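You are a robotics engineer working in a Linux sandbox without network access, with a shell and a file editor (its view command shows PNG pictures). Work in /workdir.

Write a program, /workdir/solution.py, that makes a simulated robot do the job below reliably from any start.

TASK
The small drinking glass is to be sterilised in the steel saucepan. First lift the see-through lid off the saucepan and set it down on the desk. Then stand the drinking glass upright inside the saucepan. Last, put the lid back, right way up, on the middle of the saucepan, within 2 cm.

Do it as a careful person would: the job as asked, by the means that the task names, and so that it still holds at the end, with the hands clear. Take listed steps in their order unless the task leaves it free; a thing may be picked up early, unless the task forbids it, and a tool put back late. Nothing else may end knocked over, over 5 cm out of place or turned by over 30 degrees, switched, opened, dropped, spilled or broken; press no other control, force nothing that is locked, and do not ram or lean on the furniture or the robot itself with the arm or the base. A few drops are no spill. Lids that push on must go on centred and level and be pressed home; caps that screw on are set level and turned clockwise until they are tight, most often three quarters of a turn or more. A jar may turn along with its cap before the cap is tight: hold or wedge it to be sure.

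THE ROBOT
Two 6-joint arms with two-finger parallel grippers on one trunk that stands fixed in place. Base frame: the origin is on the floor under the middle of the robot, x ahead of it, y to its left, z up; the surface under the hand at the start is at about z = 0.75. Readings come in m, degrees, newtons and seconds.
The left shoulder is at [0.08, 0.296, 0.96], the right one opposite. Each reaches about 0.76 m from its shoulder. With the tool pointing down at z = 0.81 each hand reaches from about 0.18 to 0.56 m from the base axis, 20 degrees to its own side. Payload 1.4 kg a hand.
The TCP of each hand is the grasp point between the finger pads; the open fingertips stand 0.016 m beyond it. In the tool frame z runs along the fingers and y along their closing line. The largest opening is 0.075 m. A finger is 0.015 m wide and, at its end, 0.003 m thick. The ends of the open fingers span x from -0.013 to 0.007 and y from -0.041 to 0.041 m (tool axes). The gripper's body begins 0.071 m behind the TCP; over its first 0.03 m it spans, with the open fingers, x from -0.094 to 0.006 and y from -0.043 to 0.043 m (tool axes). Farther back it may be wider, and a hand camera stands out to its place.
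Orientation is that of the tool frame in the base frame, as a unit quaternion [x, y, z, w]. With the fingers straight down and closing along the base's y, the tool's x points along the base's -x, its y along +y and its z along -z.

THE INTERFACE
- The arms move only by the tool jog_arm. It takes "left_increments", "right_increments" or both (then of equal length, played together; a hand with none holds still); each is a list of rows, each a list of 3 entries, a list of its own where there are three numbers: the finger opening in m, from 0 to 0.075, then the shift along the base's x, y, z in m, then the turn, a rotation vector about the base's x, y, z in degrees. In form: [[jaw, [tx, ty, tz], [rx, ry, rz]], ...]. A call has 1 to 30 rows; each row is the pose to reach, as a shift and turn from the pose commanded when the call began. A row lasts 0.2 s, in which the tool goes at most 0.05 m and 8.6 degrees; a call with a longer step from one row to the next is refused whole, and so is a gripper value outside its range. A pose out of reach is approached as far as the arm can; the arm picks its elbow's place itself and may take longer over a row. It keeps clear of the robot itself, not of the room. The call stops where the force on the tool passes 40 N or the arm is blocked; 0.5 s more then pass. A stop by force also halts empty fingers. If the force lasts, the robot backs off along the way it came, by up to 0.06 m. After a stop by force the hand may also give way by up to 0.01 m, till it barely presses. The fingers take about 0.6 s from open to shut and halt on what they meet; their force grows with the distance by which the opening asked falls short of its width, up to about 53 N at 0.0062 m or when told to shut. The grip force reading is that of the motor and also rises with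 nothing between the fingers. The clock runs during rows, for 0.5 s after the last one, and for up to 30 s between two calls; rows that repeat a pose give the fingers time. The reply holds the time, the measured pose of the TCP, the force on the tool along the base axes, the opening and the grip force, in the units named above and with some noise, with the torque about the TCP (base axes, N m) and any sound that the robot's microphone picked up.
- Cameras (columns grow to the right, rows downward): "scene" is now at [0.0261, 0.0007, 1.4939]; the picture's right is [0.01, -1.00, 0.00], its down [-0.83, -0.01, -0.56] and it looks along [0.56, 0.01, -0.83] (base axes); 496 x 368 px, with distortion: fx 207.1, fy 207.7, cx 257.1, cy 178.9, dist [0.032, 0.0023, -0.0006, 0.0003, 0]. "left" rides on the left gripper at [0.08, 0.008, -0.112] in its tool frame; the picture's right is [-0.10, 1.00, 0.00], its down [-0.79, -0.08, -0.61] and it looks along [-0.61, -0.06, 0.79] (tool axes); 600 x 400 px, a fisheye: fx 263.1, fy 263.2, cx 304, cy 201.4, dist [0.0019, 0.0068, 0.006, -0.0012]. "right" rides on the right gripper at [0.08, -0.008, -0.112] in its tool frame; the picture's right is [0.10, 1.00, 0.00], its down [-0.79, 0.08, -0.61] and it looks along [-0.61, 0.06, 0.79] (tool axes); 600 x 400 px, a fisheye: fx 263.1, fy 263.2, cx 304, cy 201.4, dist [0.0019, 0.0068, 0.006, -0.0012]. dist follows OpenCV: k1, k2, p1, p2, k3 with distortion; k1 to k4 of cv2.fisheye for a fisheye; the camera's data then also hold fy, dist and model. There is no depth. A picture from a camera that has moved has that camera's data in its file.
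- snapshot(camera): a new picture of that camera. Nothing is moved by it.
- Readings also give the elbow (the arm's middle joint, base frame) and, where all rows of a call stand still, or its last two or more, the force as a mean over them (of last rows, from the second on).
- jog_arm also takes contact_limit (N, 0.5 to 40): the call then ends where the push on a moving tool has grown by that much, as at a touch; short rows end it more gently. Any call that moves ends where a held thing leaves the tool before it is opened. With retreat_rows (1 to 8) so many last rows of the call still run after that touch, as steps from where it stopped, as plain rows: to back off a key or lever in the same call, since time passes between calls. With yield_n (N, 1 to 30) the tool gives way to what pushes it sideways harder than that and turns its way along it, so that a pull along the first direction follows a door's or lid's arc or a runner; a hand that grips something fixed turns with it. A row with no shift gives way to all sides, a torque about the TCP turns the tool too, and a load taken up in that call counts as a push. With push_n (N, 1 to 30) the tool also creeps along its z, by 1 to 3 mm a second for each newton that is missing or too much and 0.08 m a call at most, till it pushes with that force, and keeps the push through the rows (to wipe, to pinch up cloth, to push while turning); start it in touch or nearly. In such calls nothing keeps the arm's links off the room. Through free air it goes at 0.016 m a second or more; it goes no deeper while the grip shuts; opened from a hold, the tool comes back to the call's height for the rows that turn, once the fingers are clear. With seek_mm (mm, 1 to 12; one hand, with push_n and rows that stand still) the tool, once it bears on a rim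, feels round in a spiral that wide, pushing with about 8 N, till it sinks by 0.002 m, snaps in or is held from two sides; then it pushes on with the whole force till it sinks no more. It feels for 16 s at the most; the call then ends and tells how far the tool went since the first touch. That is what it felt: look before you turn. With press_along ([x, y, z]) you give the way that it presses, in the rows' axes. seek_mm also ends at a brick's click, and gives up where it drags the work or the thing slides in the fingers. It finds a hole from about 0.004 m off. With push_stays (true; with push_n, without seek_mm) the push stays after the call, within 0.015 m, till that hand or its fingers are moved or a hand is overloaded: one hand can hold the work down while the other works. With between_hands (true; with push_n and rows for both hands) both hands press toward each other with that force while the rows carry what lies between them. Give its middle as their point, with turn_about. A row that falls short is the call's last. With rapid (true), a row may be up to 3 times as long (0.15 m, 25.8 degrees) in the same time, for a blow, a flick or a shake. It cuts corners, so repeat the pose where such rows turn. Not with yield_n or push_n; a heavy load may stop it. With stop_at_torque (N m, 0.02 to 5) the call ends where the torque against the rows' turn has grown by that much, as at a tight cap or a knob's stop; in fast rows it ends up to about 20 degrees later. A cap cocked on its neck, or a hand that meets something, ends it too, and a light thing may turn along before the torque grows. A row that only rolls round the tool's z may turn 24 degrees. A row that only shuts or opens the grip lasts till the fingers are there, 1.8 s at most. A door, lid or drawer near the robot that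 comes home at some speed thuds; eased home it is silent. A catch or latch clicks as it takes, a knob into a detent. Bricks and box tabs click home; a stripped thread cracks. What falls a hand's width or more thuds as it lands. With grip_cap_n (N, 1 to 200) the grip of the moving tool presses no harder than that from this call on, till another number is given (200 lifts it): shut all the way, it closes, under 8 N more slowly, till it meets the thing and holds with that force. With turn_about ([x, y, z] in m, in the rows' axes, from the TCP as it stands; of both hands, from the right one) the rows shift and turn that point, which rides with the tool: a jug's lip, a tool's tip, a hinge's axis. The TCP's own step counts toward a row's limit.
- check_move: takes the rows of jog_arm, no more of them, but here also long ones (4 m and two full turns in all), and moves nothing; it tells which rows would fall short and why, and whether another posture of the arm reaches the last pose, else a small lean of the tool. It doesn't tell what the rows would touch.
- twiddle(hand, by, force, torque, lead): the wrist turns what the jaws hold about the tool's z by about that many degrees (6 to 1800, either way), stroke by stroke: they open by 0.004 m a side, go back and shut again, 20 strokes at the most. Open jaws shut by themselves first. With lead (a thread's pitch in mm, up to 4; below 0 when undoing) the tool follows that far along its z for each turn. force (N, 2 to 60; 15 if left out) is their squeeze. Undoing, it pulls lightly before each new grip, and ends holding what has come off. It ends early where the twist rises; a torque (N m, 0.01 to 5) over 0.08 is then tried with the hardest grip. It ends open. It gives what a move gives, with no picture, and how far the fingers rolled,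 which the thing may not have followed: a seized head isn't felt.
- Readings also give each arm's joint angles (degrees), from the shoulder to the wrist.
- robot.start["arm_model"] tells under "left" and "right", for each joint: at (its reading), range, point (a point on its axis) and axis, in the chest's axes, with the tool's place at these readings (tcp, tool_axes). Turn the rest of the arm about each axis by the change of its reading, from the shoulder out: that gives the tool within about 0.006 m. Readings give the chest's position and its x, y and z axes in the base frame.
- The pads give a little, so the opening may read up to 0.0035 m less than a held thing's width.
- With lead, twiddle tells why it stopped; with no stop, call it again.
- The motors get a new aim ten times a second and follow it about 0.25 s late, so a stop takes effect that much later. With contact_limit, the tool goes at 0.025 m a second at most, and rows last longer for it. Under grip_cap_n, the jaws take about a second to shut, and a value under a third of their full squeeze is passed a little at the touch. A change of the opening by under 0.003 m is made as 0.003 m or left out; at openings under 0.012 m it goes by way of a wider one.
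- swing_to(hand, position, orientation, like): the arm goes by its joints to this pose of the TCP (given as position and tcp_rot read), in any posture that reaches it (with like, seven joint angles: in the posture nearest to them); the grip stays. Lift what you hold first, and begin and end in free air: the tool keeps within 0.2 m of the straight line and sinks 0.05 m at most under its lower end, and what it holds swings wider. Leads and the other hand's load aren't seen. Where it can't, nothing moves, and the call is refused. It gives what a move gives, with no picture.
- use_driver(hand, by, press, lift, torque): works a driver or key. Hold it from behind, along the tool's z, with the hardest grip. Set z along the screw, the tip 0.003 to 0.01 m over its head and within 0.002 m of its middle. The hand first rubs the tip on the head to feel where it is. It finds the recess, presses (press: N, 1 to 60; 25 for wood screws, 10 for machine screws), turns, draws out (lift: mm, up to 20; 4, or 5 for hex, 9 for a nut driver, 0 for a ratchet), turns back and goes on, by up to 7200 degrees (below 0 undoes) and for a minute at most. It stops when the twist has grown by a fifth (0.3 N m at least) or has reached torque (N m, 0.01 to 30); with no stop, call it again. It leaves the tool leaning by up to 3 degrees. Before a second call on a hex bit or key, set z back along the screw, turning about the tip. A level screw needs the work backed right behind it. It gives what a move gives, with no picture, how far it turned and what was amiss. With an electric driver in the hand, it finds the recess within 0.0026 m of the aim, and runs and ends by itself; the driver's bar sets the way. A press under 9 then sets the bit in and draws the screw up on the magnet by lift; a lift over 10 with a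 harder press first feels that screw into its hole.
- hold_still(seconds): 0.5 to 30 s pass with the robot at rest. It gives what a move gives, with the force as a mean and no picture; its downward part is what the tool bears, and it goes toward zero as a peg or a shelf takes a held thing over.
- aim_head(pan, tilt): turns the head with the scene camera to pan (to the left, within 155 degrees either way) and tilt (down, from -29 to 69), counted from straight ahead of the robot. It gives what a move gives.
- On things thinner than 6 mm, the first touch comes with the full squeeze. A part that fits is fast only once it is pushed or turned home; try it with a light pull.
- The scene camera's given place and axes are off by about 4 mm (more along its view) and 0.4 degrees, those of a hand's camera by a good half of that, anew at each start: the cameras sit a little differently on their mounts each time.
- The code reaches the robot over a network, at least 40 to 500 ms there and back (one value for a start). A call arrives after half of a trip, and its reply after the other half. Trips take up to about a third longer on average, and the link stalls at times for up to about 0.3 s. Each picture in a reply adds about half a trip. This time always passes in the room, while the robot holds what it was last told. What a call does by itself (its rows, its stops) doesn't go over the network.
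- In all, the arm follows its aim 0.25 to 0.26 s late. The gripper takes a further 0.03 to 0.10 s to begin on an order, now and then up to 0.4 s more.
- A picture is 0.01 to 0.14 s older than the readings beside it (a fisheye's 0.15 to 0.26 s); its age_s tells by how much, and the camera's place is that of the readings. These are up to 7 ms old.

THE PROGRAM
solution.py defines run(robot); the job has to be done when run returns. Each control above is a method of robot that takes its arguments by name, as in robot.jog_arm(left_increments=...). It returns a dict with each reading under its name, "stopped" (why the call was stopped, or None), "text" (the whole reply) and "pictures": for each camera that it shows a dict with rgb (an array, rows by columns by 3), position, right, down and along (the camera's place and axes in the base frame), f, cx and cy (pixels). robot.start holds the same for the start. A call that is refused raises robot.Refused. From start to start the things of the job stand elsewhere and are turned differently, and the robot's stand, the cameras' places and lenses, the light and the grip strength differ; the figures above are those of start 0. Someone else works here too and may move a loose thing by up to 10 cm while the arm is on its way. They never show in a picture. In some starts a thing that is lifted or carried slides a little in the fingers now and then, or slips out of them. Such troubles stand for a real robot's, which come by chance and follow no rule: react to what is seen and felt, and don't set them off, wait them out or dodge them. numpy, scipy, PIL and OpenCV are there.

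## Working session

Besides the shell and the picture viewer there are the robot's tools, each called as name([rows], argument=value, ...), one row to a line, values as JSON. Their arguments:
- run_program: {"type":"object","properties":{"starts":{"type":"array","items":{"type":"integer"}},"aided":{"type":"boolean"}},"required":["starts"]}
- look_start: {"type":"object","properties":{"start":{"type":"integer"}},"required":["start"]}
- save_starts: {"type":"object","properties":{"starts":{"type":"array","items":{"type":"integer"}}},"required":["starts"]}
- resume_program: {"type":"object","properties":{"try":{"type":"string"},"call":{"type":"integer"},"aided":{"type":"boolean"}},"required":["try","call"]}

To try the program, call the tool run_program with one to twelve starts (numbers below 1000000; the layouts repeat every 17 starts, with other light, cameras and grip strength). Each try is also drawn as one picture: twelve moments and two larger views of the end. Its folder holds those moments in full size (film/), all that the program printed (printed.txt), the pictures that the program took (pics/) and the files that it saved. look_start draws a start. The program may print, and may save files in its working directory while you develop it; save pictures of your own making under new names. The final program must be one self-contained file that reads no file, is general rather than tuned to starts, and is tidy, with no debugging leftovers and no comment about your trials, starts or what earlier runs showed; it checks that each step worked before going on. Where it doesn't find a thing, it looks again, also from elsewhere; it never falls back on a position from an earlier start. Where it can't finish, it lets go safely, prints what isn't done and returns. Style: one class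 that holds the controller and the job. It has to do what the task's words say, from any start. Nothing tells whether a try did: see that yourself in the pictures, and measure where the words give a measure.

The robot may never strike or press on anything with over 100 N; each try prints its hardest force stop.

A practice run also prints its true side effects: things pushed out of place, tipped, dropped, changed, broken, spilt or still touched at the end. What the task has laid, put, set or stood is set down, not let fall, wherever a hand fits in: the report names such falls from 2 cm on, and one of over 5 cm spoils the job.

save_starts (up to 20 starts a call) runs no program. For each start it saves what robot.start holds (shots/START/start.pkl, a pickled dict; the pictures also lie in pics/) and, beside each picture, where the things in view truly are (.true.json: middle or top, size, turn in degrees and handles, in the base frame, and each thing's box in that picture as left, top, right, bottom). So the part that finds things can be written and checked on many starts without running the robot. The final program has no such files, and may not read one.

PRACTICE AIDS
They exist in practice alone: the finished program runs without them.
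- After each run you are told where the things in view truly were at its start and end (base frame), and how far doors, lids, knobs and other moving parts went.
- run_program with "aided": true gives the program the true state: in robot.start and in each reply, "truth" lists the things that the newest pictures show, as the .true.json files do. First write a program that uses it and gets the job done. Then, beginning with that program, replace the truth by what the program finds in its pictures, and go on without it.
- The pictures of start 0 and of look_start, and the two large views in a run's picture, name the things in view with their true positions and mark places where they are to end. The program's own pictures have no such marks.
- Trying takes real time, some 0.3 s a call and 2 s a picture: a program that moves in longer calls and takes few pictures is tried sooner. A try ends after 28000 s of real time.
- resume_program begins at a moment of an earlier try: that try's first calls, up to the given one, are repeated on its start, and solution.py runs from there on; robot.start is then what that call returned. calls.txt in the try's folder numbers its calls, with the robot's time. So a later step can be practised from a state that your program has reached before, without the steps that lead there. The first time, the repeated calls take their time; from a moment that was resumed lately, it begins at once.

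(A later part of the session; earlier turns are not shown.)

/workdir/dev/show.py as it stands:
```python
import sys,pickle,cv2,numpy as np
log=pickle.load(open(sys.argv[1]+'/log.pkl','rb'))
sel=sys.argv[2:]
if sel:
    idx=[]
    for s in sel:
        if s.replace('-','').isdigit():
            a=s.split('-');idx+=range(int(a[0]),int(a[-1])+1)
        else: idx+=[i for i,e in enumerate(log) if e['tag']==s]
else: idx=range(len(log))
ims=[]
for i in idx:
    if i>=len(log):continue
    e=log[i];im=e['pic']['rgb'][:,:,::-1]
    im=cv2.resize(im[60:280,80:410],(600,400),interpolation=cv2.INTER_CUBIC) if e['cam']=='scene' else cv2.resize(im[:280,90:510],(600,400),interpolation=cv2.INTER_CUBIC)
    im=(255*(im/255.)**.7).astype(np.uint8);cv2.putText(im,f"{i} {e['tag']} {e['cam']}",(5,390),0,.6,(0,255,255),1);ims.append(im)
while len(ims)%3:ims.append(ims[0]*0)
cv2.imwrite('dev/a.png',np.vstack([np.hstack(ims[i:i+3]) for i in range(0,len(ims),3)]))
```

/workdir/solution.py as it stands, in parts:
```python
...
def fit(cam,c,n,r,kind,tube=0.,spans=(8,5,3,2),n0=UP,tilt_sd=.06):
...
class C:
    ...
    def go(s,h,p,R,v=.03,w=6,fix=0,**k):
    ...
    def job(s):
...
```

run_program(starts=[14], aided=true)

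```text
start 14: the program ran to its end; ended at 15 s after 8 calls; force stops 0; side effects: none; picture: runs/007_start14/film.png
truly, at the start (base frame, m): saucepan lid middle [0.515, 0.215, 0.865], turned -40.0 degrees; small glass middle [0.406, -0.169, 0.786], turned 160.0 degrees; saucepan top [0.515, 0.215, 0.755], turned -40.0 degrees; saucepan middle [0.579, 0.161, 0.799], turned -40.0 degrees
truly, at the end (base frame, m): saucepan lid middle [0.515, 0.215, 0.865], turned -40.0 degrees; repair desk top [0.672, 0.15, 0.75], turned -90.0 degrees; small glass middle [0.406, -0.169, 0.786], turned 160.0 degrees; saucepan top [0.515, 0.215, 0.755], turned -40.0 degrees; saucepan middle [0.579, 0.161, 0.799], turned -40.0 degrees
truly, parts that move: lid latch turns from 0 (shut) to 60 (open) degrees: -0 at the start, -0 to -0 on the way, -0 at the end
0.865], 'size': [0.18, 0.18, 0.058], 'yaw': -40.0, 'tilt': 0, 'foot_top_z': [0.836, 0.895], 'handles': [[0.515, 0.215, 0.888]]}, {'name': 'small glass', 'centre': [0.406, -0.169, 0.786], 'size': [0.058, 0.057, 0.072], 'yaw': 160.0, 'tilt': 0, 'foot_top_z': [0.75, 0.822]}, {'name': 'saucepan', 'top': [0.515, 0.215, 0.755], 'size': [0.122, 0.122], 'yaw': -40.0}, {'name': 'saucepan', 'centre': [0.579, 0.161, 0.799], 'size': [0.344, 0.178, 0.097], 'yaw': -40.0, 'tilt': 0, 'foot_top_z': [0.75, 0.847], 'handles': [[0.662, 0.091, 0.835]]}, {'name': 'click pen', 'centre': [0.672, 0.58, 0.758], 'size': [0.129, 0.014, 0.011], 'yaw': -104.0, 'tilt': 0, 'foot_top_z': [0.752, 0.764]}], 'pictures': {}}
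time_s: 12.4
left_position: [0.6015, 0.3018, 0.9898]
left_tcp_rot: [-0.002, 0.969, 0.003, 0.248]
left_contact_force: [3.6, 0.0, -1.0]
left_torque: [0.02, 0.08, 0.05]
left_gripper_width: 0.075
left_gripper_force: 0.0
left_joint angles: [-0.1, 58.1, 0.0, 16.7, 76.5, 90.3, 0.1]
left_elbow: [0.3041, 0.3001, 1.1]
left hand out of reach, approached as far as the arm can: row 4 (row 4: the arm can't take that pose from this posture; short by 0.018 m and 0.0 degrees)
right_position: [0.2685, -0.3714, 1.1087]
right_tcp_rot: [0.147, 0.912, -0.062, 0.377]
right_contact_force: [0.9, 0.4, 0.9]
right_torque: [0.03, 0.05, -0.05]
right_gripper_width: 0.075
right_gripper_force: 0.1
right_joint angles: [-19.1, -35.1, 0.0, 106.8, 63.3, 89.6, -0.6]
right_elbow: [-0.065, -0.2569, 1.1762]
left joints allow a turn about the tool's z of: [20.0, -20.0]
chest position: [0.0002, -0.0002, 0.9599]
chest axes: [[1.0, 0.0, 0.0], [0.0, 1.0, 0.0], [0.0, 0.0, 1.0]]
head pan, tilt: [0.1, 55.1] None ['stopped', 'text', 'time_s', 'left_position', 'left_tcp_rot', 'left_contact_force', 'left_torque', 'left_gripper_width', 'left_gripper_force', 'left_joint angles', 'left_elbow', 'left hand out of reach, approached as far as the arm can', 'right_position', 'right_tcp_rot', 'right_contact_force', 'right_torque', 'right_gripper_width', 'right_gripper_force', 'right_joint angles', 'right_elbow', "left joints allow a turn about the tool's z of", 'chest position', 'chest axes', 'head pan, tilt', 'truth', 'pictures']
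time_s: 14.6
left_position: [0.3954, 0.2999, 1.0006]
left_tcp_rot: [0.001, 0.965, 0.002, 0.261]
left_contact_force: [3.5, 1.8, 2.4]
left_torque: [0.05, -0.03, -0.02]
left_gripper_width: 0.075
left_gripper_force: 0.1
left_joint angles: [0.2, -4.3, 0.0, 106.4, 47.6, 90.3, 0.0]
left_elbow: [0.06, 0.300 None
```

```bash
cd /workdir; cat runs/007*/printed.txt | cut -c1-600 | head -50; python3 dev/show.py runs/007_start14; cp runs/007_start14/pics/00[1-9]_scene.png dev/b.png
```

```text
  go left [0.27 0.37 1.11] err mm [-0.6 -0.1 -1. ] [-0.   0.1  0.1] cmd-read [0.6 0.1 1. ] F [-0.1, 0.5, 0.0] w 0.075 0.0
  go right [ 0.27 -0.37  1.11] err mm [-1.4 -1.4 -1.1] [-0.1  0.1 -0.4] cmd-read [1.4 1.4 1.1] F [-0.1, 0.8, 2.0] w 0.075 0.0
snap first [('saucepan lid', [0.515, 0.215, 0.865], 0), ('small glass', [0.406, -0.169, 0.786], 0), ('saucepan', [0.579, 0.161, 0.799], 0)]
  go left [0.5 0.3 1. ] err mm [-1.7  1.4  0.5] [ 0.1 -0.4  0.4] cmd-read [ 1.7 -1.4 -0.5] F [0.4, 0.8, -0.4] w 0.075 0.1
{'stopped': None, 'text': "left hand would fall short: row 3, 4 (row 3: the arm can't take that pose from this posture; short by 0.049 m and 0.0 degrees; no clear posture reaches the last pose from here; it does with the tool turned by [0.0, -30.0, 0.0] degrees about the base axes)", 'left hand would fall short': "row 3, 4 (row 3: the arm can't take that pose from this posture; short by 0.049 m and 0.0 degrees; no clear posture reaches the last pose from here; it does with the tool turned by [0.0, -30.0, 0.0] degrees about the base axes)", 'truth': [{'name': 'saucepan lid', 'centre': [0.515, 0
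time_s: 12.4
left_position: [0.6015, 0.3018, 0.9898]
left_tcp_rot: [-0.002, 0.969, 0.003, 0.248]
left_contact_force: [3.6, 0.0, -1.0]
left_torque: [0.02, 0.08, 0.05]
left_gripper_width: 0.075
left_gripper_force: 0.0
left_joint angles: [-0.1, 58.1, 0.0, 16.7, 76.5, 90.3, 0.1]
left_elbow: [0.3041, 0.3001, 1.1]
left hand out of reach, approached as far as the arm can: row 4 (row 4: the arm can't take that pose from this posture; short by 0.018 m and 0.0 degrees)
right_position: [0.2685, -0.3714, 1.1087]
right_tcp_rot: [0.147, 0.912, -0.062, 0.377]
right_contact_force: [0.9, 0.4, 0.9]
right_torque: [0.03, 0.05, -0.05]
right_gripper_width: 0.075
right_gripper_force: 0.1
right_joint angles: [-19.1, -35.1, 0.0, 106.8, 63.3, 89.6, -0.6]
right_elbow: [-0.065, -0.2569, 1.1762]
left joints allow a turn about the tool's z of: [20.0, -20.0]
chest position: [0.0002, -0.0002, 0.9599]
chest axes: [[1.0, 0.0, 0.0], [0.0, 1.0, 0.0], [0.0, 0.0, 1.0]]
head pan, tilt: [0.1, 55.1] None ['stopped', 'text', 'time_s', 'left_position', 'left_tcp_rot', 'left_contact_force', 'left_torque', 'left_gripper_width', 'left_gripper_force', 'left_joint angles', 'left_elbow', 'left hand out of reach, approached as far as the arm can', 'right_position', 'right_tcp_rot', 'right_contact_force', 'right_torque', 'right_gripper_width', 'right_gripper_force', 'right_joint angles', 'right_elbow', "left joints allow a turn about the tool's z of", 'chest position', 'chest axes', 'head pan, tilt', 'truth', 'pictures']
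time_s: 14.6
left_position: [0.3954, 0.2999, 1.0006]
left_tcp_rot: [0.001, 0.965, 0.002, 0.261]
left_contact_force: [3.5, 1.8, 2.4]
left_torque: [0.05, -0.03, -0.02]
left_gripper_width: 0.075
left_gripper_force: 0.1
left_joint angles: [0.2, -4.3, 0.0, 106.4, 47.6, 90.3, 0.0]
left_elbow: [0.06, 0.300 None
```

View /workdir/dev/b.png

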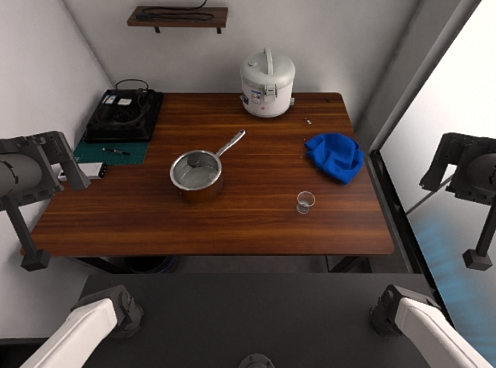

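```bash
cd /workdir && cat > dev/core.py <<'E'
"""Stand a small drinking glass in a lidded saucepan and put the lid back on.

The head camera finds the things roughly.  The arms' readings are some degrees
off, so every grasp and every set-down is guided by the hand's own camera, which
fits the known round rims of lid, saucepan and glass as circles in space.
Lengths are in metres, in the robot's base frame unless said otherwise.
"""
from types import SimpleNamespace as Record

import cv2
import numpy as np
from scipy.spatial.transform import Rotation

HANDS = ("left", "right")
UP = np.array([0.0, 0.0, 1.0])
DESK_Z = 0.75

# A rim is a circle with a tube round it, and shows as an outline or as a bright line.
# height: of the rim over the thing's foot.  grip: of the grasp point over the rim.
LID = Record(name="lid", radius=0.086, tube=0.003, line=False, height=0.014,
             grip=0.039, width=0.040, squeeze=200)
GLASS = Record(name="glass", radius=0.0278, tube=0.0, line=True, height=0.071,
               grip=-0.011, width=0.056, squeeze=30)
PAN = Record(name="saucepan", radius=0.086, tube=0.003, line=False, height=0.095)
PAN_FLOOR = 0.005        # over the desk
PAN_BORE = 0.079         # inner radius
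LID_SEAT = 0.005         # the seated lid's rim over the saucepan's
HANDLE_REACH = 0.255     # from the saucepan's middle

OPEN = 0.075
TRAVEL_Z = 0.95
HOVER = (0.045, 0.085)   # back from and above a grasp point
NEAR = (0.018, 0.036)
LEANS = range(15, 61, 5)
SWINGS = np.arange(-60, 61, 15)
HEAD_AIMS = ((0, 55), (-22, 60), (22, 60), (0, 44))
ROUNDS = 14


def unit(vectors):
    return vectors / np.linalg.norm(vectors, axis=-1, keepdims=True)


def at_height(point, z):
    return np.array([point[0], point[1], z])


def apart(a, b):
    """Level distance between points."""
    return np.linalg.norm(np.asarray(a)[..., :2] - np.asarray(b)[..., :2], axis=-1)


def angle(a, b):
    return np.degrees(np.arccos(np.clip(a @ b, -1.0, 1.0)))


def turn_between(a, b):
    return Rotation.align_vectors([b], [a])[0]


def tool_turn(heading, lean):
    """Tool whose fingers point down, lean toward the heading and close level."""
    heading, lean = np.broadcast_arrays(heading, lean)
    return Rotation.from_euler("ZY", np.stack([heading, 180.0 - lean], -1), degrees=True)


def stand_off(point, turn, back, up):
    """A place above the point and drawn back from it in the plane between the fingers."""
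    return point - back * unit(np.cross(turn.apply([0.0, 1.0, 0.0]), UP)) + up * UP


def plane_axes(normal):
    first = unit(np.cross(normal, [0.0, 1.0, 0.01]))
    return first, np.cross(normal, first)


def circle(centre, normal, radius, count=96):
    first, second = plane_axes(normal)
    around = np.linspace(0.0, 2 * np.pi, count, endpoint=False)[:, None]
    return centre + radius * (np.cos(around) * first + np.sin(around) * second)


def level_grid(centre, half_size, step):
    ticks = np.arange(-round(half_size / step), round(half_size / step) + 1) * step
    x, y = np.meshgrid(ticks, ticks)
    return centre + np.stack([x, y, np.zeros_like(x)], -1)


def finger_points(opening, side):
    """Outline of one wedge-shaped finger in the tool frame."""
    z = np.arange(0.016, -0.075, -0.005)
    stations = [-0.07, -0.05, -0.04, -0.026, 0.0, 0.016]
    front = np.interp(z, [-0.07, 0.016], [0.011, 0.007])
    back = np.interp(z, stations, [-0.09, -0.09, -0.065, -0.044, -0.019, -0.004])
    thick = np.interp(z, stations, [0.024, 0.024, 0.019, 0.014, 0.007, 0.003])
    return np.concatenate([np.stack([x, side * (opening / 2 + y), z], -1)
                           for x in (front, back) for y in (0 * thick, thick)])


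def hand_points(opening):
    """Outline of fingers, gripper body and hand camera in the tool frame."""
    body = [[x, y, z] for x in (-0.094, 0.006) for y in (-0.045, 0.0, 0.045) for z in (-0.071, -0.1)]
    stalk = [[x, 0.0, -0.118] for x in (0.0, 0.02, 0.04, 0.06)]
    camera = [[x, y, z] for x in (0.07, 0.1) for y in (-0.022, 0.0, 0.022) for z in (-0.105, -0.135)]
    return np.concatenate([finger_points(opening, 1), finger_points(opening, -1), body, stalk, camera])


def clearance(points, obstacles):
    """Least distance of each set of points from upright tubes (x, y, inner radius, outer radius, top)."""
    least = np.full(points.shape[:-2], 1.0)
    for x, y, inner, outer, top in obstacles:
        radius = apart(points, (x, y))
        beside, above = np.maximum(inner - radius, radius - outer), points[..., 2] - top
        outside = np.hypot(np.maximum(beside, 0.0), np.maximum(above, 0.0))
        least = np.minimum(least, (outside + np.minimum(np.maximum(beside, above), 0.0)).min(-1))
    return least


def make_view(picture):
    """A picture with its camera, its whiteness and a mask of the pixels to trust."""
    rgb = np.asarray(picture["rgb"], np.float32)
    view = Record(
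        position=np.array(picture["position"], float),
        turn=Rotation.from_matrix(np.array([picture["right"], picture["down"], picture["along"]]).T),
        focal=np.array([picture["f"], picture.get("fy", picture["f"])]),
        centre=np.array([picture["cx"], picture["cy"]]),
        dist=np.concatenate([picture.get("dist", []), np.zeros(5)]),
        fisheye=picture.get("model") == "fisheye",
        white=np.log(cv2.GaussianBlur(rgb.min(2), (0, 0), 0.7) + 15.0),
        usable=np.zeros(rgb.shape[:2], np.float32))
    soft = cv2.GaussianBlur(rgb, (0, 0), 1.0)
    view.brown = (soft[..., 0] - soft[..., 2]) / (soft.sum(2) + 15.0)
    view.usable[3:-3, 3:-3] = 1.0
    if view.fisheye:
        rows, columns = np.indices(view.usable.shape)
        view.usable[np.hypot(columns - view.centre[0], rows - view.centre[1]) > 1.07 * view.focal[0]] = 0.0
    return view


def project(view, points):
    local = (np.asarray(points) - view.position) @ view.turn.as_matrix()
    k = view.dist
    if view.fisheye:
        radius = np.hypot(local[..., 0], local[..., 1]) + 1e-12
        theta = np.arctan2(radius, local[..., 2])
        bent = theta * np.polyval([k[3], k[2], k[1], k[0], 1.0], np.minimum(theta, 1.5) ** 2)
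        return local[..., :2] * (bent / radius)[..., None] * view.focal + view.centre
    depth = np.maximum(local[..., 2], 1e-3)
    x, y = local[..., 0] / depth, local[..., 1] / depth
    square = x * x + y * y
    gain = np.polyval([k[4], k[1], k[0], 1.0], square)
    flat = np.stack([x * gain + 2 * k[2] * x * y + k[3] * (square + 2 * x * x),
                     y * gain + 2 * k[3] * x * y + k[2] * (square + 2 * y * y)], -1)
    return np.clip(flat, -9.0, 9.0) * view.focal + view.centre


def sample(image, pixels):
    """Values of an image at an array of pixel places; zero outside it."""
    places = np.atleast_2d(pixels[..., 0]).astype(np.float32), np.atleast_2d(pixels[..., 1]).astype(np.float32)
    return cv2.remap(image, *places, cv2.INTER_LINEAR).reshape(pixels.shape[:-1])


def hide(view, points, margin=5):
    """Distrust the part of the picture that the hull of these points covers."""
    hull = cv2.convexHull(project(view, points).round().astype(np.int32))
    cv2.fillConvexPoly(view.usable, hull, 0.0)
    cv2.polylines(view.usable, [hull], True, 0.0, 2 * margin)


def rim_candidates(view, thing, guess, reach, heights, count):
    """Likely centres of a level rim: the picture is laid on level planes and matched with a ring."""
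    step = 0.0015 if thing.line else 0.003
    radius = thing.radius + thing.tube
    kernel = level_grid(np.zeros(3), radius + 6 * step, step)
    span = np.linalg.norm(kernel, axis=-1) + 1e-9

    def ring(middle):
        weights = np.maximum(0.0, 1.0 - np.abs(span - middle) / (1.5 * step))
        return weights / weights.sum()

    lines = np.clip((view.white - cv2.GaussianBlur(view.white, (0, 0), 2.5)) / 0.1, 0.0, 1.0)
    lines = cv2.GaussianBlur(lines * view.usable, (0, 0), 0.8)
    found = []
    for height in heights:
        grid = level_grid(guess + height * UP, reach + radius + 6 * step, step)
        pixels = project(view, grid)
        if thing.line:
            score = cv2.filter2D(sample(lines, pixels), -1, ring(radius) - ring(radius + 4 * step))
        else:
            flat = cv2.GaussianBlur(sample(view.white, pixels), (0, 0), 0.8)
            slopes = [cv2.Sobel(flat, cv2.CV_32F, 1 - axis, axis) / 8 for axis in (0, 1)]
            weight = cv2.erode(sample(view.usable, pixels), np.ones((3, 3))) / (np.hypot(*slopes) + 0.05)
            score = -sum(cv2.filter2D(slopes[axis] * weight, -1, ring(radius) * kernel[..., axis] / span)
                         for axis in (0, 1))
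        score[apart(grid, guess) > reach] = -1.0
        for _ in range(count if len(heights) == 1 else 3):
            best = np.unravel_index(score.argmax(), score.shape)
            found.append((score[best], grid[best]))
            score[apart(grid, grid[best]) < 0.012] = -1.0
    return [centre for _, centre in sorted(found, key=lambda item: -item[0])[:count]]


def fit_rim(view, thing, centre, normal=UP, spans=(8, 5, 3, 2), level=False):
    """Fit a rim's place and normal to the picture; with level, only its x and y.

    support is the share of the rim's visible part that the picture bears out.
    """
    expected = normal
    slack = np.array([0.03, 0.03, 1e-4, 1e-3, 1e-3] if level else [0.03, 0.03, 0.03, 0.08, 0.08])
    for span in spans:
        points = circle(centre, normal, thing.radius)
        along = np.roll(points, -1, 0) - np.roll(points, 1, 0)
        outward = unit(np.cross(along, points - view.position))
        outward *= np.sign(np.sum(outward * (points - centre)))
        points = points + thing.tube * outward
        pixels = project(view, points)
        across = project(view, points + 0.001 * outward) - pixels
        tangent = unit(np.roll(pixels, -1, 0) - np.roll(pixels, 1, 0) + 1e-9)
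        across = unit(across - tangent * np.sum(across * tangent, 1, keepdims=True) + 1e-12)

        offsets = np.arange(-span - 3, span + 3.01, 0.25)
        probes = pixels[:, None] + offsets[:, None] * across[:, None]
        profile = np.mean([sample(view.white, probes + k * tangent[:, None]) for k in (-1, 0, 1)], 0)
        if thing.line:
            response = profile[:, 12:-12] - (profile[:, 4:-20] + profile[:, 20:-4]) / 2
        else:
            response = (profile[:, 6:-18] + profile[:, 9:-15] - profile[:, 15:-9] - profile[:, 18:-6]) / 2
        response *= sample(view.usable, probes[:, 12:-12]) > 0.99
        shift, strength = offsets[12:-12][response.argmax(1)], response.max(1)
        visible = sample(view.usable, pixels) > 0.99
        matched = visible & (strength > 0.05) & (np.abs(shift) < span)

        hinges = np.array(plane_axes(normal))
        rates = np.stack([np.sum((project(view, points + 1e-4 * axis) - pixels) * across, 1) / 1e-4
                          for axis in np.eye(3)], 1)
        rates = np.column_stack([rates, np.cross(points - centre, rates) @ hinges.T])
        prior = np.concatenate([np.zeros(3), hinges @ np.cross(normal, expected)])
        change = np.zeros(5)
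        for scale in (span, span / 2, span / 3, 0.7, 0.7):
            weight = matched * np.minimum(strength / 0.2, 1.0) / (1 + ((shift - rates @ change) / scale) ** 2) ** 2
            change = np.linalg.solve(rates.T @ (rates * weight[:, None]) + np.diag(slack ** -2),
                                     rates.T @ (weight * shift) + prior / slack ** 2)
        centre = centre + change[:3]
        normal = Rotation.from_rotvec(change[3:] @ hinges).apply(normal)
    agree = matched & (np.abs(shift - rates @ change) < 1.0)
    return Record(centre=centre, normal=normal, share=agree.mean(), support=agree.sum() / max(visible.sum(), 1))


def find_rim(view, thing, guess, reach, rise=0.024):
    """The best rim within reach of the guess and within rise of its height, or None."""
    starts = [guess] + rim_candidates(view, thing, guess, reach, np.arange(-rise, rise + 1e-4, 0.006), 8)
    fits = [fit_rim(view, thing, start) for start in starts]
    fits = [fit for fit in fits if fit.support > 0.55 and fit.share > 0.25
            and apart(fit.centre, guess) < reach + 0.01 and abs(fit.centre[2] - guess[2]) < rise + 0.01]
    return max(fits, key=lambda fit: fit.share * fit.support, default=None)


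class GlassIntoSaucepan:
    """Controller and job.  A step that finds something amiss raises RuntimeError;
    the robot then frees its hands, looks over the desk and goes on from what it sees."""

    def __init__(self, robot):
        self.robot = robot
        self.state = dict(robot.start)
        self.arms = {hand: self.read_arm(hand) for hand in HANDS}
        self.trim = {hand: Rotation.identity() for hand in HANDS}   # read turn = true turn * trim
        self.sag = {hand: (np.zeros(3), Rotation.identity()) for hand in HANDS}
        self.aim = {hand: self.reading(hand) for hand in HANDS}
        self.opening = {hand: OPEN for hand in HANDS}
        self.held = None
        self.pan = self.handle = self.lid = self.glass = self.desk = None
        self.glass_in = self.lid_back = False
        self.tried = []

    # ----- moving -----

    def send(self, control, **arguments):
        reply = getattr(self.robot, control)(**arguments)
        self.state.update(reply)
        return reply

    def reading(self, hand):
        return np.array(self.state[hand + "_position"]), Rotation.from_quat(self.state[hand + "_tcp_rot"])

    def pose(self, hand):
        position, turn = self.reading(hand)
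        return position, turn * self.trim[hand].inv()

    def jog(self, hand, position, turn, speed=0.15):
        """Shift the arm's command smoothly along a straight line."""
        shift = position - self.aim[hand][0]
        spin = (turn * self.aim[hand][1].inv()).as_rotvec(degrees=True)
        rows = max(np.linalg.norm(shift) / (0.2 * speed), np.linalg.norm(spin) / 5.0)
        count = int(np.clip(np.ceil(1.5 * rows), 1, 29))
        shares = np.append(np.arange(1, count + 1) / count, 1.0)
        reply = self.send("jog_arm", **{hand + "_increments": [
            [self.opening[hand], (share * shift).tolist(), (share * spin).tolist()]
            for share in shares * shares * (3 - 2 * shares)]})
        cut_short = reply["stopped"] or "out of reach" in reply["text"]
        self.aim[hand] = self.reading(hand) if cut_short else (position, turn)
        if reply["stopped"]:
            raise RuntimeError(f"the {hand} arm stopped: {reply['stopped']}")
        if self.held and self.held.hand == hand and not self.is_gripping(hand, self.held.thing):
            raise RuntimeError(f"the {self.held.thing.name} has left the fingers")

    def move(self, hand, position, turn, speed=0.15, within=None):
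        """Go to a pose; with within, push on against sag and friction till the hand is that close."""
        wanted = turn * self.trim[hand]
        shift, twist = self.sag[hand]
        for _ in range(6):
            self.jog(hand, position + shift, twist * wanted, speed)
            reached, facing = self.reading(hand)
            miss, skew = position - reached, (wanted * facing.inv()).as_rotvec()
            if within is None or (np.linalg.norm(miss) < within and np.linalg.norm(skew) < 0.02 + within):
                return
            shift = np.clip(shift + 0.75 * miss, -0.04, 0.04)
            twist = Rotation.from_rotvec(np.clip(twist.as_rotvec() + 0.6 * skew, -0.1, 0.1))
            self.sag[hand] = shift, twist

    def forget_sag(self, hand):
        self.sag[hand] = np.zeros(3), Rotation.identity()

    def set_fingers(self, hand, opening, squeeze=200):
        self.opening[hand] = opening
        rows = [[opening, [0.0] * 3, [0.0] * 3]] * 6
        if self.send("jog_arm", grip_cap_n=squeeze, **{hand + "_increments": rows})["stopped"]:
            self.aim[hand] = self.reading(hand)

    def is_gripping(self, hand, thing):
        return abs(self.state[hand + "_gripper_width"] - thing.width) < 0.25 * thing.width

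    def rise(self, hand):
        """Bring an empty hand up out of the work, clear of all things on the desk."""
        position, turn = self.pose(hand)
        self.forget_sag(hand)
        if position[2] < TRAVEL_Z - 0.03:
            self.move(hand, stand_off(position, turn, 0.008, 0.05), turn, speed=0.05)
            self.move(hand, at_height(stand_off(position, turn, 0.04, 0.0), TRAVEL_Z + 0.02), turn)

    def park(self, hand):
        """Take an empty hand out of the head camera's view of the desk."""
        side = np.sign(self.arms[hand].base[1])
        place = self.arms[hand].base + [0.23, 0.08 * side, 0.0]
        place[2] = DESK_Z + 0.35
        if np.linalg.norm(self.pose(hand)[0] - place) > 0.02:
            self.rise(hand)
            self.opening[hand] = OPEN
            self.move(hand, place, tool_turn(18.0 * side, 45.0))

    # ----- planning -----

    def read_arm(self, hand):
        model, chest = self.state["arm_model"][hand], np.array(self.state["chest position"])
        joints = [index for index, axis in enumerate(model["axis"]) if any(axis)]
        pivots = np.array(model["point"])[joints] + chest
        return Record(base=pivots[0], pivots=pivots, axes=unit(np.array(model["axis"])[joints]),
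                      at=np.radians(model["at"])[joints], limits=np.radians(model["range"])[joints],
                      tcp=np.array(model["tcp"]) + chest,
                      turn=Rotation.from_matrix(np.array(model["tool_axes"]).T))

    def joint_room(self, hand, positions, turns):
        """Degrees that the joints keep from their limits at each pose; below zero if out of reach."""
        arm = self.arms[hand]
        angles = np.tile(arm.at, (len(positions), 1))
        for _ in range(30):
            turned, shifted, pivots, axes = Rotation.identity(len(positions)), 0.0, [], []
            for pivot, axis, change in zip(arm.pivots, arm.axes, (angles - arm.at).T):
                pivots.append(turned.apply(pivot) + shifted)
                axes.append(turned.apply(axis))
                turned = turned * Rotation.from_rotvec(np.outer(change, axis))
                shifted = pivots[-1] - turned.apply(pivot)
            tcp = turned.apply(arm.tcp) + shifted
            miss = np.hstack([positions - tcp, 0.2 * (turns * (turned * arm.turn).inv()).as_rotvec()])
            rates = np.concatenate([np.cross(axes, tcp - np.array(pivots)), 0.2 * np.array(axes)], 2)
            rates = rates.transpose(1, 0, 2)
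            change = np.linalg.solve(rates @ rates.transpose(0, 2, 1) + 1e-4 * np.eye(6), rates @ miss[..., None])
            change = change[..., 0] / np.maximum(1.0, np.abs(change).max(1) / 0.3)
            angles = np.clip(angles + change, *arm.limits.T)
        room = np.degrees(np.minimum(angles - arm.limits[:, 0], arm.limits[:, 1] - angles).min(1))
        miss = np.linalg.norm(miss, axis=1)
        return np.where(miss < 0.001, room, -1000 * miss)

    def bearing(self, hand, point):
        way = point - self.arms[hand].base
        return np.degrees(np.arctan2(way[1], way[0]))

    def obstacles(self, lid=True, glass=True):
        tubes = [(*self.pan[:2], PAN_BORE, 0.09, DESK_Z + 0.097)]
        tubes += [(*(self.pan + reach * self.handle)[:2], -1.0, 0.015, DESK_Z + 0.1)
                  for reach in np.linspace(0.1, HANDLE_REACH, 12)]
        if lid and self.lid is not None:
            tubes += [(*self.lid[:2], -1.0, 0.09, self.lid[2] + 0.015), (*self.lid[:2], -1.0, 0.02, self.lid[2] + 0.045)]
        if glass and self.glass is not None:
            tubes.append((*self.glass[:2], -1.0, 0.03, self.glass[2]))
        return tubes

    def stance(self, hand, lean, point, ways, obstacles, opening=OPEN):
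        """The best heading for a hand of this lean at a point, and its cost.

        ways are the places (back, up) from the point that the hand has to reach as well.
        """
        turns = tool_turn(self.bearing(hand, point) + SWINGS, lean)
        outward = unit(at_height(point - self.arms[hand].base, 0.0))
        places = np.array([stand_off(point, turns, back, up) for back, up in ((0.0, 0.0), *ways)])
        room = self.joint_room(hand, places.reshape(-1, 3) + 0.008 * outward,
                               Rotation.concatenate([turns] * len(places))).reshape(len(places), -1).min(0)
        outline = places[:, :, None] + hand_points(opening) @ turns.as_matrix().transpose(0, 2, 1)
        gap = np.minimum(clearance(outline, obstacles), outline[..., 2].min(-1) - DESK_Z).min(0)
        cost = (((lean - 22) / 20) ** 2 + (SWINGS / 40) ** 2
                + (np.maximum(0.0, 0.025 - gap) / 0.008) ** 2 + 100 * (gap < -0.004)
                + (np.maximum(0.0, 16 - np.maximum(room, 0.0)) / 10) ** 2 + np.where(room < 0, 100 - room, 0.0))
        for earlier in self.tried:
            if earlier.hand == hand and apart(earlier.point, point) < 0.02:
                cost += 0.8 * (SWINGS == earlier.swing)
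        best = cost.argmin()
        return Record(hand=hand, lean=lean, swing=SWINGS[best], point=point, turn=turns[best], cost=cost[best])

    def lid_stance(self, hand, lean, rim):
        ways = (HOVER, (0.0, 0.05), (0.045, max(0.08, TRAVEL_Z - rim[2] - LID.grip)))
        return self.stance(hand, lean, rim + LID.grip * UP, ways, self.obstacles(lid=False))

    def glass_stance(self, hand, lean):
        ways = (HOVER, (0.0, 0.04), (0.045, TRAVEL_Z - self.glass[2] - GLASS.grip))
        return self.stance(hand, lean, self.glass + GLASS.grip * UP, ways, self.obstacles(glass=False))

    def pan_stance(self, hand, lean):
        """For standing the glass in the saucepan, in its middle or a little beyond or short of it."""
        outward = unit(at_height(self.pan - self.arms[hand].base, 0.0))
        middle = at_height(self.pan, DESK_Z + PAN_FLOOR + GLASS.height + GLASS.grip)
        options = []
        for beyond in (0.0, 0.01, -0.01, 0.02):
            option = self.stance(hand, lean, middle + beyond * outward, ((0.008, 0.05), (0.03, 0.125)),
                                 self.obstacles(glass=False), opening=0.066)
            option.cost += 20 * abs(beyond)
            options.append(option)
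        return min(options, key=lambda option: option.cost)

    def free_spots(self, hand):
        """Places on bare desk for the rim of a lid, best first."""
        spots = level_grid(np.array([0.5, 0.0, DESK_Z]), 0.7, 0.005)
        bare = (sample(self.desk.brown, project(self.desk, spots)) > 0.11).astype(np.uint8)
        room = 0.005 * cv2.distanceTransform(bare, cv2.DIST_L2, 5)[::3, ::3].ravel()
        spots = spots[::3, ::3].reshape(-1, 3)
        room = np.minimum(room, clearance(spots[:, None], self.obstacles(lid=False)))
        cost = ((np.maximum(0.0, 0.145 - room) / 0.02) ** 2 + ((apart(spots, self.arms[hand].base) - 0.34) / 0.1) ** 2
                + 3 * apart(spots, self.pan))
        if self.glass is not None:
            cost += (np.maximum(0.0, 0.27 - apart(spots, self.glass)) / 0.05) ** 2
        cost[room < 0.102] = np.inf
        chosen = []
        while len(chosen) < 3 and np.isfinite(cost.min()):
            best = cost.argmin()
            chosen.append((spots[best] + LID.height * UP, cost[best]))
            cost[apart(spots, spots[best]) < 0.07] = np.inf
        return chosen

    def choose(self, pairs, what):
        """The cheapest pair of stances for taking a thing and for setting it down."""
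        best = min(pairs, key=lambda pair: pair[0].cost + pair[1].cost, default=None)
        if best is None or max(best[0].cost, best[1].cost) >= 100:
            raise RuntimeError(f"no hand has a clear way to {what}")
        self.tried += best
        return best

    # ----- seeing -----

    def look(self, camera):
        view = make_view(self.send("snapshot", camera=camera)["pictures"][camera])
        if camera in HANDS:
            position, turn = self.pose(camera)
            mend = turn * self.reading(camera)[1].inv()
            view.position, view.turn = position + mend.apply(view.position - position), mend * view.turn
            for side in (-1, 1):
                hide(view, position + turn.apply(finger_points(self.state[camera + "_gripper_width"], side)))
            hide(view, position + turn.apply([[x, y, z] for x in (-0.09, 0.01) for y in (-0.06, 0.0, 0.06)
                                              for z in (-0.068, -0.1)]))
        return view

    def level_by(self, hand, reference, *others):
        """Learn the hand's true tilt from a rim that lies level, and mend the rims seen with it."""
        position, turn = self.pose(hand)
        mend = turn_between(reference.normal, UP)
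        self.trim[hand] = (mend * turn).inv() * self.reading(hand)[1]
        for rim in (reference, *others):
            rim.centre, rim.normal = position + mend.apply(rim.centre - position), mend.apply(rim.normal)

    def sight(self, hand, thing, guess, leeway):
        """Find a thing with a hand's camera, and make sure it is still where it was."""
        rim = find_rim(self.look(hand), thing, guess, 0.13)
        if rim is None:
            raise RuntimeError(f"the {hand} camera does not find the {thing.name}")
        if apart(rim.centre, guess) > leeway:
            raise RuntimeError(f"the {thing.name} is {100 * apart(rim.centre, guess):.0f} cm from where it was seen")
        return rim

    def sight_held(self, view):
        """Find the held thing's rim and keep how it sits in the fingers."""
        position, turn = self.pose(self.held.hand)
        rim = find_rim(view, self.held.thing, position + turn.apply(self.held.centre), 0.02, rise=0.018)
        if rim is None:
            raise RuntimeError(f"the {self.held.thing.name} is not seen in the fingers")
        self.held.centre, self.held.normal = turn.inv().apply([rim.centre - position, rim.normal])
        return rim

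    def sight_pan_past_held(self, guess, leeway):
        """Find the held thing and the saucepan in one picture."""
        view = self.look(self.held.hand)
        own = self.sight_held(view)
        if self.held.thing is LID:
            band = np.array([circle(own.centre + up * own.normal, own.normal, radius, 48)
                             for radius, up in ((0.09, 0.0), (0.078, 0.007), (0.078, -LID.height))])
            for index in range(48):
                hide(view, band[:, [index - 1, index]].reshape(-1, 3), margin=3)
            hide(view, np.concatenate([circle(own.centre + up * own.normal, own.normal, 0.02) for up in (0.016, 0.045)]))
        pan = find_rim(view, PAN, guess, 0.13)
        if pan is None or apart(pan.centre, guess) > leeway:
            raise RuntimeError("the saucepan is not where it was seen")
        self.level_by(self.held.hand, pan)
        return pan.centre

    def read_desk(self, view):
        """Find saucepan, handle, lid and glass in a picture of the whole desk."""
        def rims(thing, z, count):
            starts = rim_candidates(view, thing, np.array([0.5, 0.0, z]), 0.6, [0.0], count)
            fits = [fit_rim(view, thing, start, spans=(2, 2, 1.5), level=True) for start in starts]
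            return [fit.centre for fit in sorted(fits, key=lambda fit: -fit.share) if fit.share > 0.6]

        def brownness(centre, radius):
            return np.median(sample(view.brown, project(view, circle(centre, UP, radius))))

        pans = [rim for rim in rims(PAN, DESK_Z + PAN.height, 6) if brownness(rim, 0.045) < 0.1]
        if not pans:
            return False
        self.pan, self.desk = pans[0], view
        ways = circle(np.zeros(3), UP, 1.0, 180)
        stations = at_height(self.pan, DESK_Z + 0.085) + np.linspace(0.115, 0.24, 20)[:, None, None] * ways
        middle, *flanks = [sample(view.white, project(view, stations + side * np.cross(ways, UP)))
                           for side in (0.0, -0.025, 0.025)]
        self.handle = ways[np.clip(middle - np.mean(flanks, 0), -0.5, 0.5).mean(0).argmax()]
        lids = [rim for rim in rims(LID, DESK_Z + LID.height, 8)
                if brownness(rim, 0.055) > 0.1 and apart(rim, self.pan) > 0.15]
        self.lid = lids[0] if lids else self.pan + LID_SEAT * UP
        glasses = [rim for rim in rims(GLASS, DESK_Z + GLASS.height, 16)
                   if apart(rim, self.pan) > 0.1 and apart(rim, self.lid) > 0.1 and brownness(rim, 0.04) > 0.11]
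        self.glass = glasses[0] if glasses else None
        return self.glass_in or self.glass is not None

    def survey(self):
        """With both hands out of the way, look over the desk until all that is needed is found."""
        for hand in HANDS:
            self.park(hand)
        for pan, tilt in HEAD_AIMS:
            self.send("aim_head", pan=pan, tilt=tilt)
            if self.read_desk(self.look("scene")):
                return
        raise RuntimeError("the saucepan or the glass is not found")

    # ----- handling -----

    def pick(self, thing, stance):
        """Grasp a thing under the eye of the hand's camera and lift it clear."""
        hand, turn = stance.hand, stance.turn
        hover = stand_off(stance.point, turn, *HOVER)
        if hover[2] < TRAVEL_Z:
            self.move(hand, at_height(hover, TRAVEL_Z), turn)
        self.move(hand, hover, turn)
        rim = self.sight(hand, thing, stance.point - thing.grip * UP, 0.04)
        self.level_by(hand, rim)
        self.move(hand, stand_off(rim.centre + thing.grip * UP, turn, *NEAR), turn, speed=0.06, within=0.005)
        rim = self.sight(hand, thing, rim.centre, 0.02)
        self.level_by(hand, rim)
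        for _ in range(3):
            self.move(hand, stand_off(rim.centre + thing.grip * UP, turn, 0.002, 0.0), turn, speed=0.04, within=0.002)
            rim = self.sight(hand, thing, rim.centre, 0.015)
            position, facing = self.pose(hand)
            if np.linalg.norm(stand_off(rim.centre + thing.grip * UP, turn, 0.002, 0.0) - position) < 0.004:
                break
        else:
            raise RuntimeError(f"the fingers do not come to rest round the {thing.name}")
        self.set_fingers(hand, 0.0, thing.squeeze)
        if not self.is_gripping(hand, thing):
            raise RuntimeError(f"the fingers have missed the {thing.name}")
        centre, normal = facing.inv().apply([rim.centre - position, rim.normal])
        self.held = Record(hand=hand, thing=thing, centre=centre, normal=normal, source=stance, taken_at=position)
        for lift in (0.012, 0.028):
            self.move(hand, position + lift * UP, turn, speed=0.04, within=0.006)
        self.sight_held(self.look(hand))

    def holding_pose(self, rim_centre, turn):
        """The hand's pose, close to this turn, that holds the thing level with its rim there."""
        turn = turn_between(turn.apply(self.held.normal), UP) * turn
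        return rim_centre - turn.apply(self.held.centre), turn

    def carry(self, position, turn):
        """Take the held thing over all that stands on the desk to a pose at travel height."""
        hand = self.held.hand
        start, facing = self.pose(hand)
        self.move(hand, at_height(stand_off(start, facing, 0.03, 0.0), TRAVEL_Z - 0.01), facing, speed=0.1, within=0.012)
        self.move(hand, position, turn, speed=0.12, within=0.008)

    def set_down(self, position, turn, opening=OPEN):
        """Lower the held thing till its weight is off the arm, then let go."""
        hand = self.held.hand
        for height in (0.016, 0.008, 0.002):
            if self.pose(hand)[0][2] > position[2] + height + 0.003:
                self.move(hand, position + height * UP, turn, speed=0.03, within=0.003 if height > 0.01 else None)
        self.forget_sag(hand)
        for depth in np.arange(0.005, 0.035, 0.004):
            self.move(hand, position - depth * UP, turn, speed=0.02)
            if self.pose(hand)[0][2] - (position[2] - depth) > 0.007:
                break
        else:
            raise RuntimeError(f"nothing bears the {self.held.thing.name}")
        self.held = None
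        self.set_fingers(hand, opening)

    def step_back(self, hand):
        """Draw the open fingers off a thing, to where the hand's camera sees it well."""
        position, turn = self.pose(hand)
        self.move(hand, stand_off(position, turn, 0.006, 0.05), turn, speed=0.05)
        self.move(hand, stand_off(position, turn, 0.04, 0.095), turn, speed=0.08)

    # ----- the job -----

    def uncover(self):
        """Lift the lid off the saucepan and set it down on the desk."""
        pairs = []
        for hand in HANDS:
            takes = sorted((self.lid_stance(hand, lean, self.lid) for lean in LEANS), key=lambda take: take.cost)
            for spot, cost in self.free_spots(hand):
                for take in takes[:2]:
                    put = self.lid_stance(hand, take.lean, spot)
                    put.cost += min(cost, 50.0) / 3
                    pairs.append((take, put))
        take, put = self.choose(pairs, "lay the lid aside")
        self.pick(LID, take)
        spot = put.point - LID.grip * UP
        self.carry(at_height(put.point, TRAVEL_Z - 0.01), put.turn)
        self.move(put.hand, *self.holding_pose(spot + 0.035 * UP, put.turn), speed=0.08)
        self.sight_held(self.look(put.hand))
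        self.set_down(*self.holding_pose(spot, put.turn))
        self.step_back(put.hand)

    def load(self):
        """Stand the glass in the open saucepan."""
        take, put = self.choose([(self.glass_stance(hand, lean), self.pan_stance(hand, lean))
                                 for hand in HANDS for lean in LEANS], "put the glass in the saucepan")
        hand, aside = put.hand, at_height(put.point - self.pan, 0.0)
        sunk = (PAN_FLOOR + GLASS.height - PAN.height) * UP
        self.pick(GLASS, take)
        self.carry(at_height(stand_off(put.point, put.turn, 0.06, 0.0), TRAVEL_Z - 0.01), put.turn)
        pan = self.sight_pan_past_held(self.pan, 0.04)
        for back, up, within in ((0.025, 0.112, 0.006), (0.01, 0.05, 0.004)):
            rim = stand_off(pan + aside + sunk, put.turn, back, up)
            self.move(hand, *self.holding_pose(rim, put.turn), speed=0.06, within=within)
            pan = self.sight_pan_past_held(pan, 0.02)
        self.set_down(*self.holding_pose(pan + aside + sunk, put.turn), opening=0.069)
        self.step_back(hand)
        glass = find_rim(self.look(hand), GLASS, pan + sunk, 0.055, rise=0.012)
        if glass is None or angle(glass.normal, UP) > 12:
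            raise RuntimeError("the glass is not seen upright in the saucepan")
        self.glass_in = True

    def cover(self):
        """Put the lid on the middle of the saucepan."""
        seat = self.pan + LID_SEAT * UP
        take, put = self.choose([(self.lid_stance(hand, lean, self.lid), self.lid_stance(hand, lean, seat))
                                 for hand in HANDS for lean in LEANS], "put the lid back")
        hand = put.hand
        self.pick(LID, take)
        self.carry(stand_off(put.point, put.turn, 0.05, 0.055), put.turn)
        pan = self.sight_pan_past_held(self.pan, 0.04)
        self.move(hand, *self.holding_pose(stand_off(pan, put.turn, 0.025, 0.045), put.turn), speed=0.04, within=0.003)
        pan = self.sight_pan_past_held(pan, 0.02)
        self.move(hand, *self.holding_pose(pan + 0.028 * UP, put.turn), speed=0.03, within=0.0015)
        self.set_down(*self.holding_pose(pan + LID_SEAT * UP, put.turn))
        self.step_back(hand)
        lid = self.sight(hand, LID, pan + LID_SEAT * UP, 0.015)
        if angle(lid.normal, UP) > 2.2:
            raise RuntimeError("the lid lies askew on the saucepan")
        self.lid_back = True

    def free_hands(self):
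        """After a setback: set a thing that is still held back where it came from, and open the fingers."""
        if self.held and self.is_gripping(self.held.hand, self.held.thing):
            turn = self.held.source.turn
            self.carry(at_height(stand_off(self.held.taken_at, turn, 0.03, 0.0), TRAVEL_Z - 0.01), turn)
            self.move(self.held.hand, self.held.taken_at + 0.03 * UP, turn, speed=0.06, within=0.004)
            self.set_down(self.held.taken_at, turn)
        self.held = None
        for hand in HANDS:
            if self.opening[hand] < GLASS.width:
                self.set_fingers(hand, 0.069)

    def run(self):
        for _ in range(ROUNDS):
            try:
                self.free_hands()
                self.survey()
                if self.lid_back:
                    print("Done: the glass stands in the saucepan and the lid is back on.")
                    return
                if self.glass_in:
                    self.cover()
                elif apart(self.lid, self.pan) < 0.1:
                    self.uncover()
                else:
                    self.load()
            except (RuntimeError, self.robot.Refused) as setback:
                print(f"Setback: {setback}.")
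        print("Not done.")


def run(robot):
    GlassIntoSaucepan(robot).run()
E
cat > dev/tail.py <<'E'


# ---------------- development logging ----------------
import pickle, sys, time, traceback
np.set_printoptions(precision=4, suppress=True, linewidth=200)
LOG = []
_find_rim = find_rim
def find_rim(view, thing, guess, reach, rise=0.024):
    r = _find_rim(view, thing, guess, reach, rise)
    LOG[-1].setdefault('finds', []).append(dict(thing=thing.name, guess=guess.copy(), reach=reach, rise=rise, usable=np.packbits(view.usable > .5),
        vp=view.position.copy(), vq=view.turn.as_quat(), res=r and dict(vars(r))))
    print('    find', thing.name, 'None' if r is None else f'{r.centre} d={((r.centre-guess)*1000).round(1)} n={r.normal[:2]} share {r.share:.2f} sup {r.support:.2f}')
    return r
class Dev(GlassIntoSaucepan):
    ncall = 0
    def send(self, control, **a):
        self.ncall += 1
        r = super().send(control, **a)
        if r['stopped'] or 'out of reach' in r['text'] or 'sound' in r['text']:
            print('  !!', self.ncall, r['stopped'], [l for l in r['text'].split('\n') if 'reach' in l or 'sound' in l])
        return r
    def jog(self, hand, position, turn, speed=0.15):
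        try: super().jog(hand, position, turn, speed)
        finally:
            p, t = self.reading(hand)
            print(f'   jog#{self.ncall} t={self.state["time_s"]} {hand[0]} at {p} lead {((p-position)*1000).round(1)} {(t*turn.inv()).as_rotvec(degrees=True).round(1)} F {self.state[hand+"_contact_force"]} w {self.state[hand+"_gripper_width"]}')
    def set_fingers(self, hand, opening, squeeze=200):
        super().set_fingers(hand, opening, squeeze)
        print(f'  fingers#{self.ncall}', opening, self.state[hand+'_gripper_width'], self.state[hand+'_gripper_force'], self.reading(hand)[0])
    def look(self, camera):
        v = super().look(camera)
        names = [f.name for f in traceback.extract_stack()[:-1]]
        tag = '/'.join(names[max(i for i, n in enumerate(names) if n == 'run') + 1:][:2])
        tr = {x['name']: x for x in self.state.get('truth') or [] if 'centre' in x}
        LOG.append(dict(tag=tag, cam=camera, call=self.ncall, pic=self.state['pictures'][camera], truth=tr, trim={h: self.trim[h].as_quat() for h in HANDS},
                        held=self.held and (self.held.thing.name, self.held.centre, self.held.normal),
                        st={k: x for k, x in self.state.items() if k not in ('pictures', 'text', 'arm_model', 'truth')}))
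        print(f'  LOOK {len(LOG)-1} #{self.ncall}', tag, camera, [(n[-5:], x['centre'], x['tilt']) for n, x in tr.items() if 'sauce' in n or 'glass' in n])
        return v
    def read_desk(self, view):
        r = super().read_desk(view)
        print('  desk', r, 'pan', self.pan, 'handle', None if self.handle is None else np.degrees(np.arctan2(self.handle[1], self.handle[0])).round(), 'lid', self.lid, 'glass', self.glass)
        return r
    def choose(self, pairs, what):
        b = super().choose(pairs, what)
        print('PLAN', what, [(s.hand, s.lean, int(s.swing), s.point.round(3).tolist(), round(float(s.cost), 1)) for s in b])
        return b
def run(robot):
    try: Dev(robot).run()
    finally:
        pickle.dump(LOG, open('log.pkl', 'wb'))
        print('END')
E
cat > dev/mk.sh <<'E'
cat dev/core.py dev/tail.py > solution.py
E
cat > dev/t5.py <<'E'
import sys,pickle,time,glob;sys.path.insert(0,'dev')
from core import *
np.set_printoptions(precision=3,suppress=True,linewidth=200)
class Stop(Exception):pass
class T(GlassIntoSaucepan):
    def choose(s,pairs,what):
        b=super().choose(pairs,what);s.b=b;print('    ',what[:12],[(x.hand[0],x.lean,int(x.swing),x.point[:2].round(2).tolist(),round(float(x.cost),1)) for x in b]);raise Stop
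for d in sorted(glob.glob('runs/005*')+glob.glob('runs/006*start29')+glob.glob('runs/006*start3?')):
    n=int(d.split('start')[1])%17
    e=pickle.load(open(d+'/log.pkl','rb'))[0]
    c=T(Record(start=pickle.load(open(f'shots/{n}/start.pkl','rb'))));t=time.time()
    ok=c.read_desk(make_view(e['pic']));tr=e['truth']
    print(n,ok,'pan err',((c.pan-tr['saucepan lid']['centre'])[:2]*1000).round(),'glass',None if c.glass is None else ((c.glass-tr['small glass']['centre'])[:2]*1000).round(),'handle',np.degrees(np.arctan2(c.handle[1],c.handle[0])).round(),tr['saucepan']['yaw'],'lid on pan',apart(c.lid,c.pan)<.01,round(time.time()-t,1))
    for f in (c.uncover,c.load,c.cover):
        try:f()
        except Stop:
            if f==c.uncover:c.lid=c.b[1].point-LID.grip*UP
            if f==c.load:c.glass=None
        except RuntimeError as x:print(x)
        c.tried=[]
    print('     time',round(time.time()-t,1))
E
python3 dev/t5.py
```

```text
Traceback (most recent call last):
  File "/workdir/dev/t5.py", line 13, in <module>
    print(n,ok,'pan err',((c.pan-tr['saucepan lid']['centre'])[:2]*1000).round(),'glass',None if c.glass is None else ((c.glass-tr['small glass']['centre'])[:2]*1000).round(),'handle',np.degrees(np.arctan2(c.handle[1],c.handle[0])).round(),tr['saucepan']['yaw'],'lid on pan',apart(c.lid,c.pan)<.01,round(time.time()-t,1))
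                           ~~~~~^~~~~~~~~~~~~~~~~~~~~~~~~~~~~
TypeError: unsupported operand type(s) for -: 'NoneType' and 'list'
```

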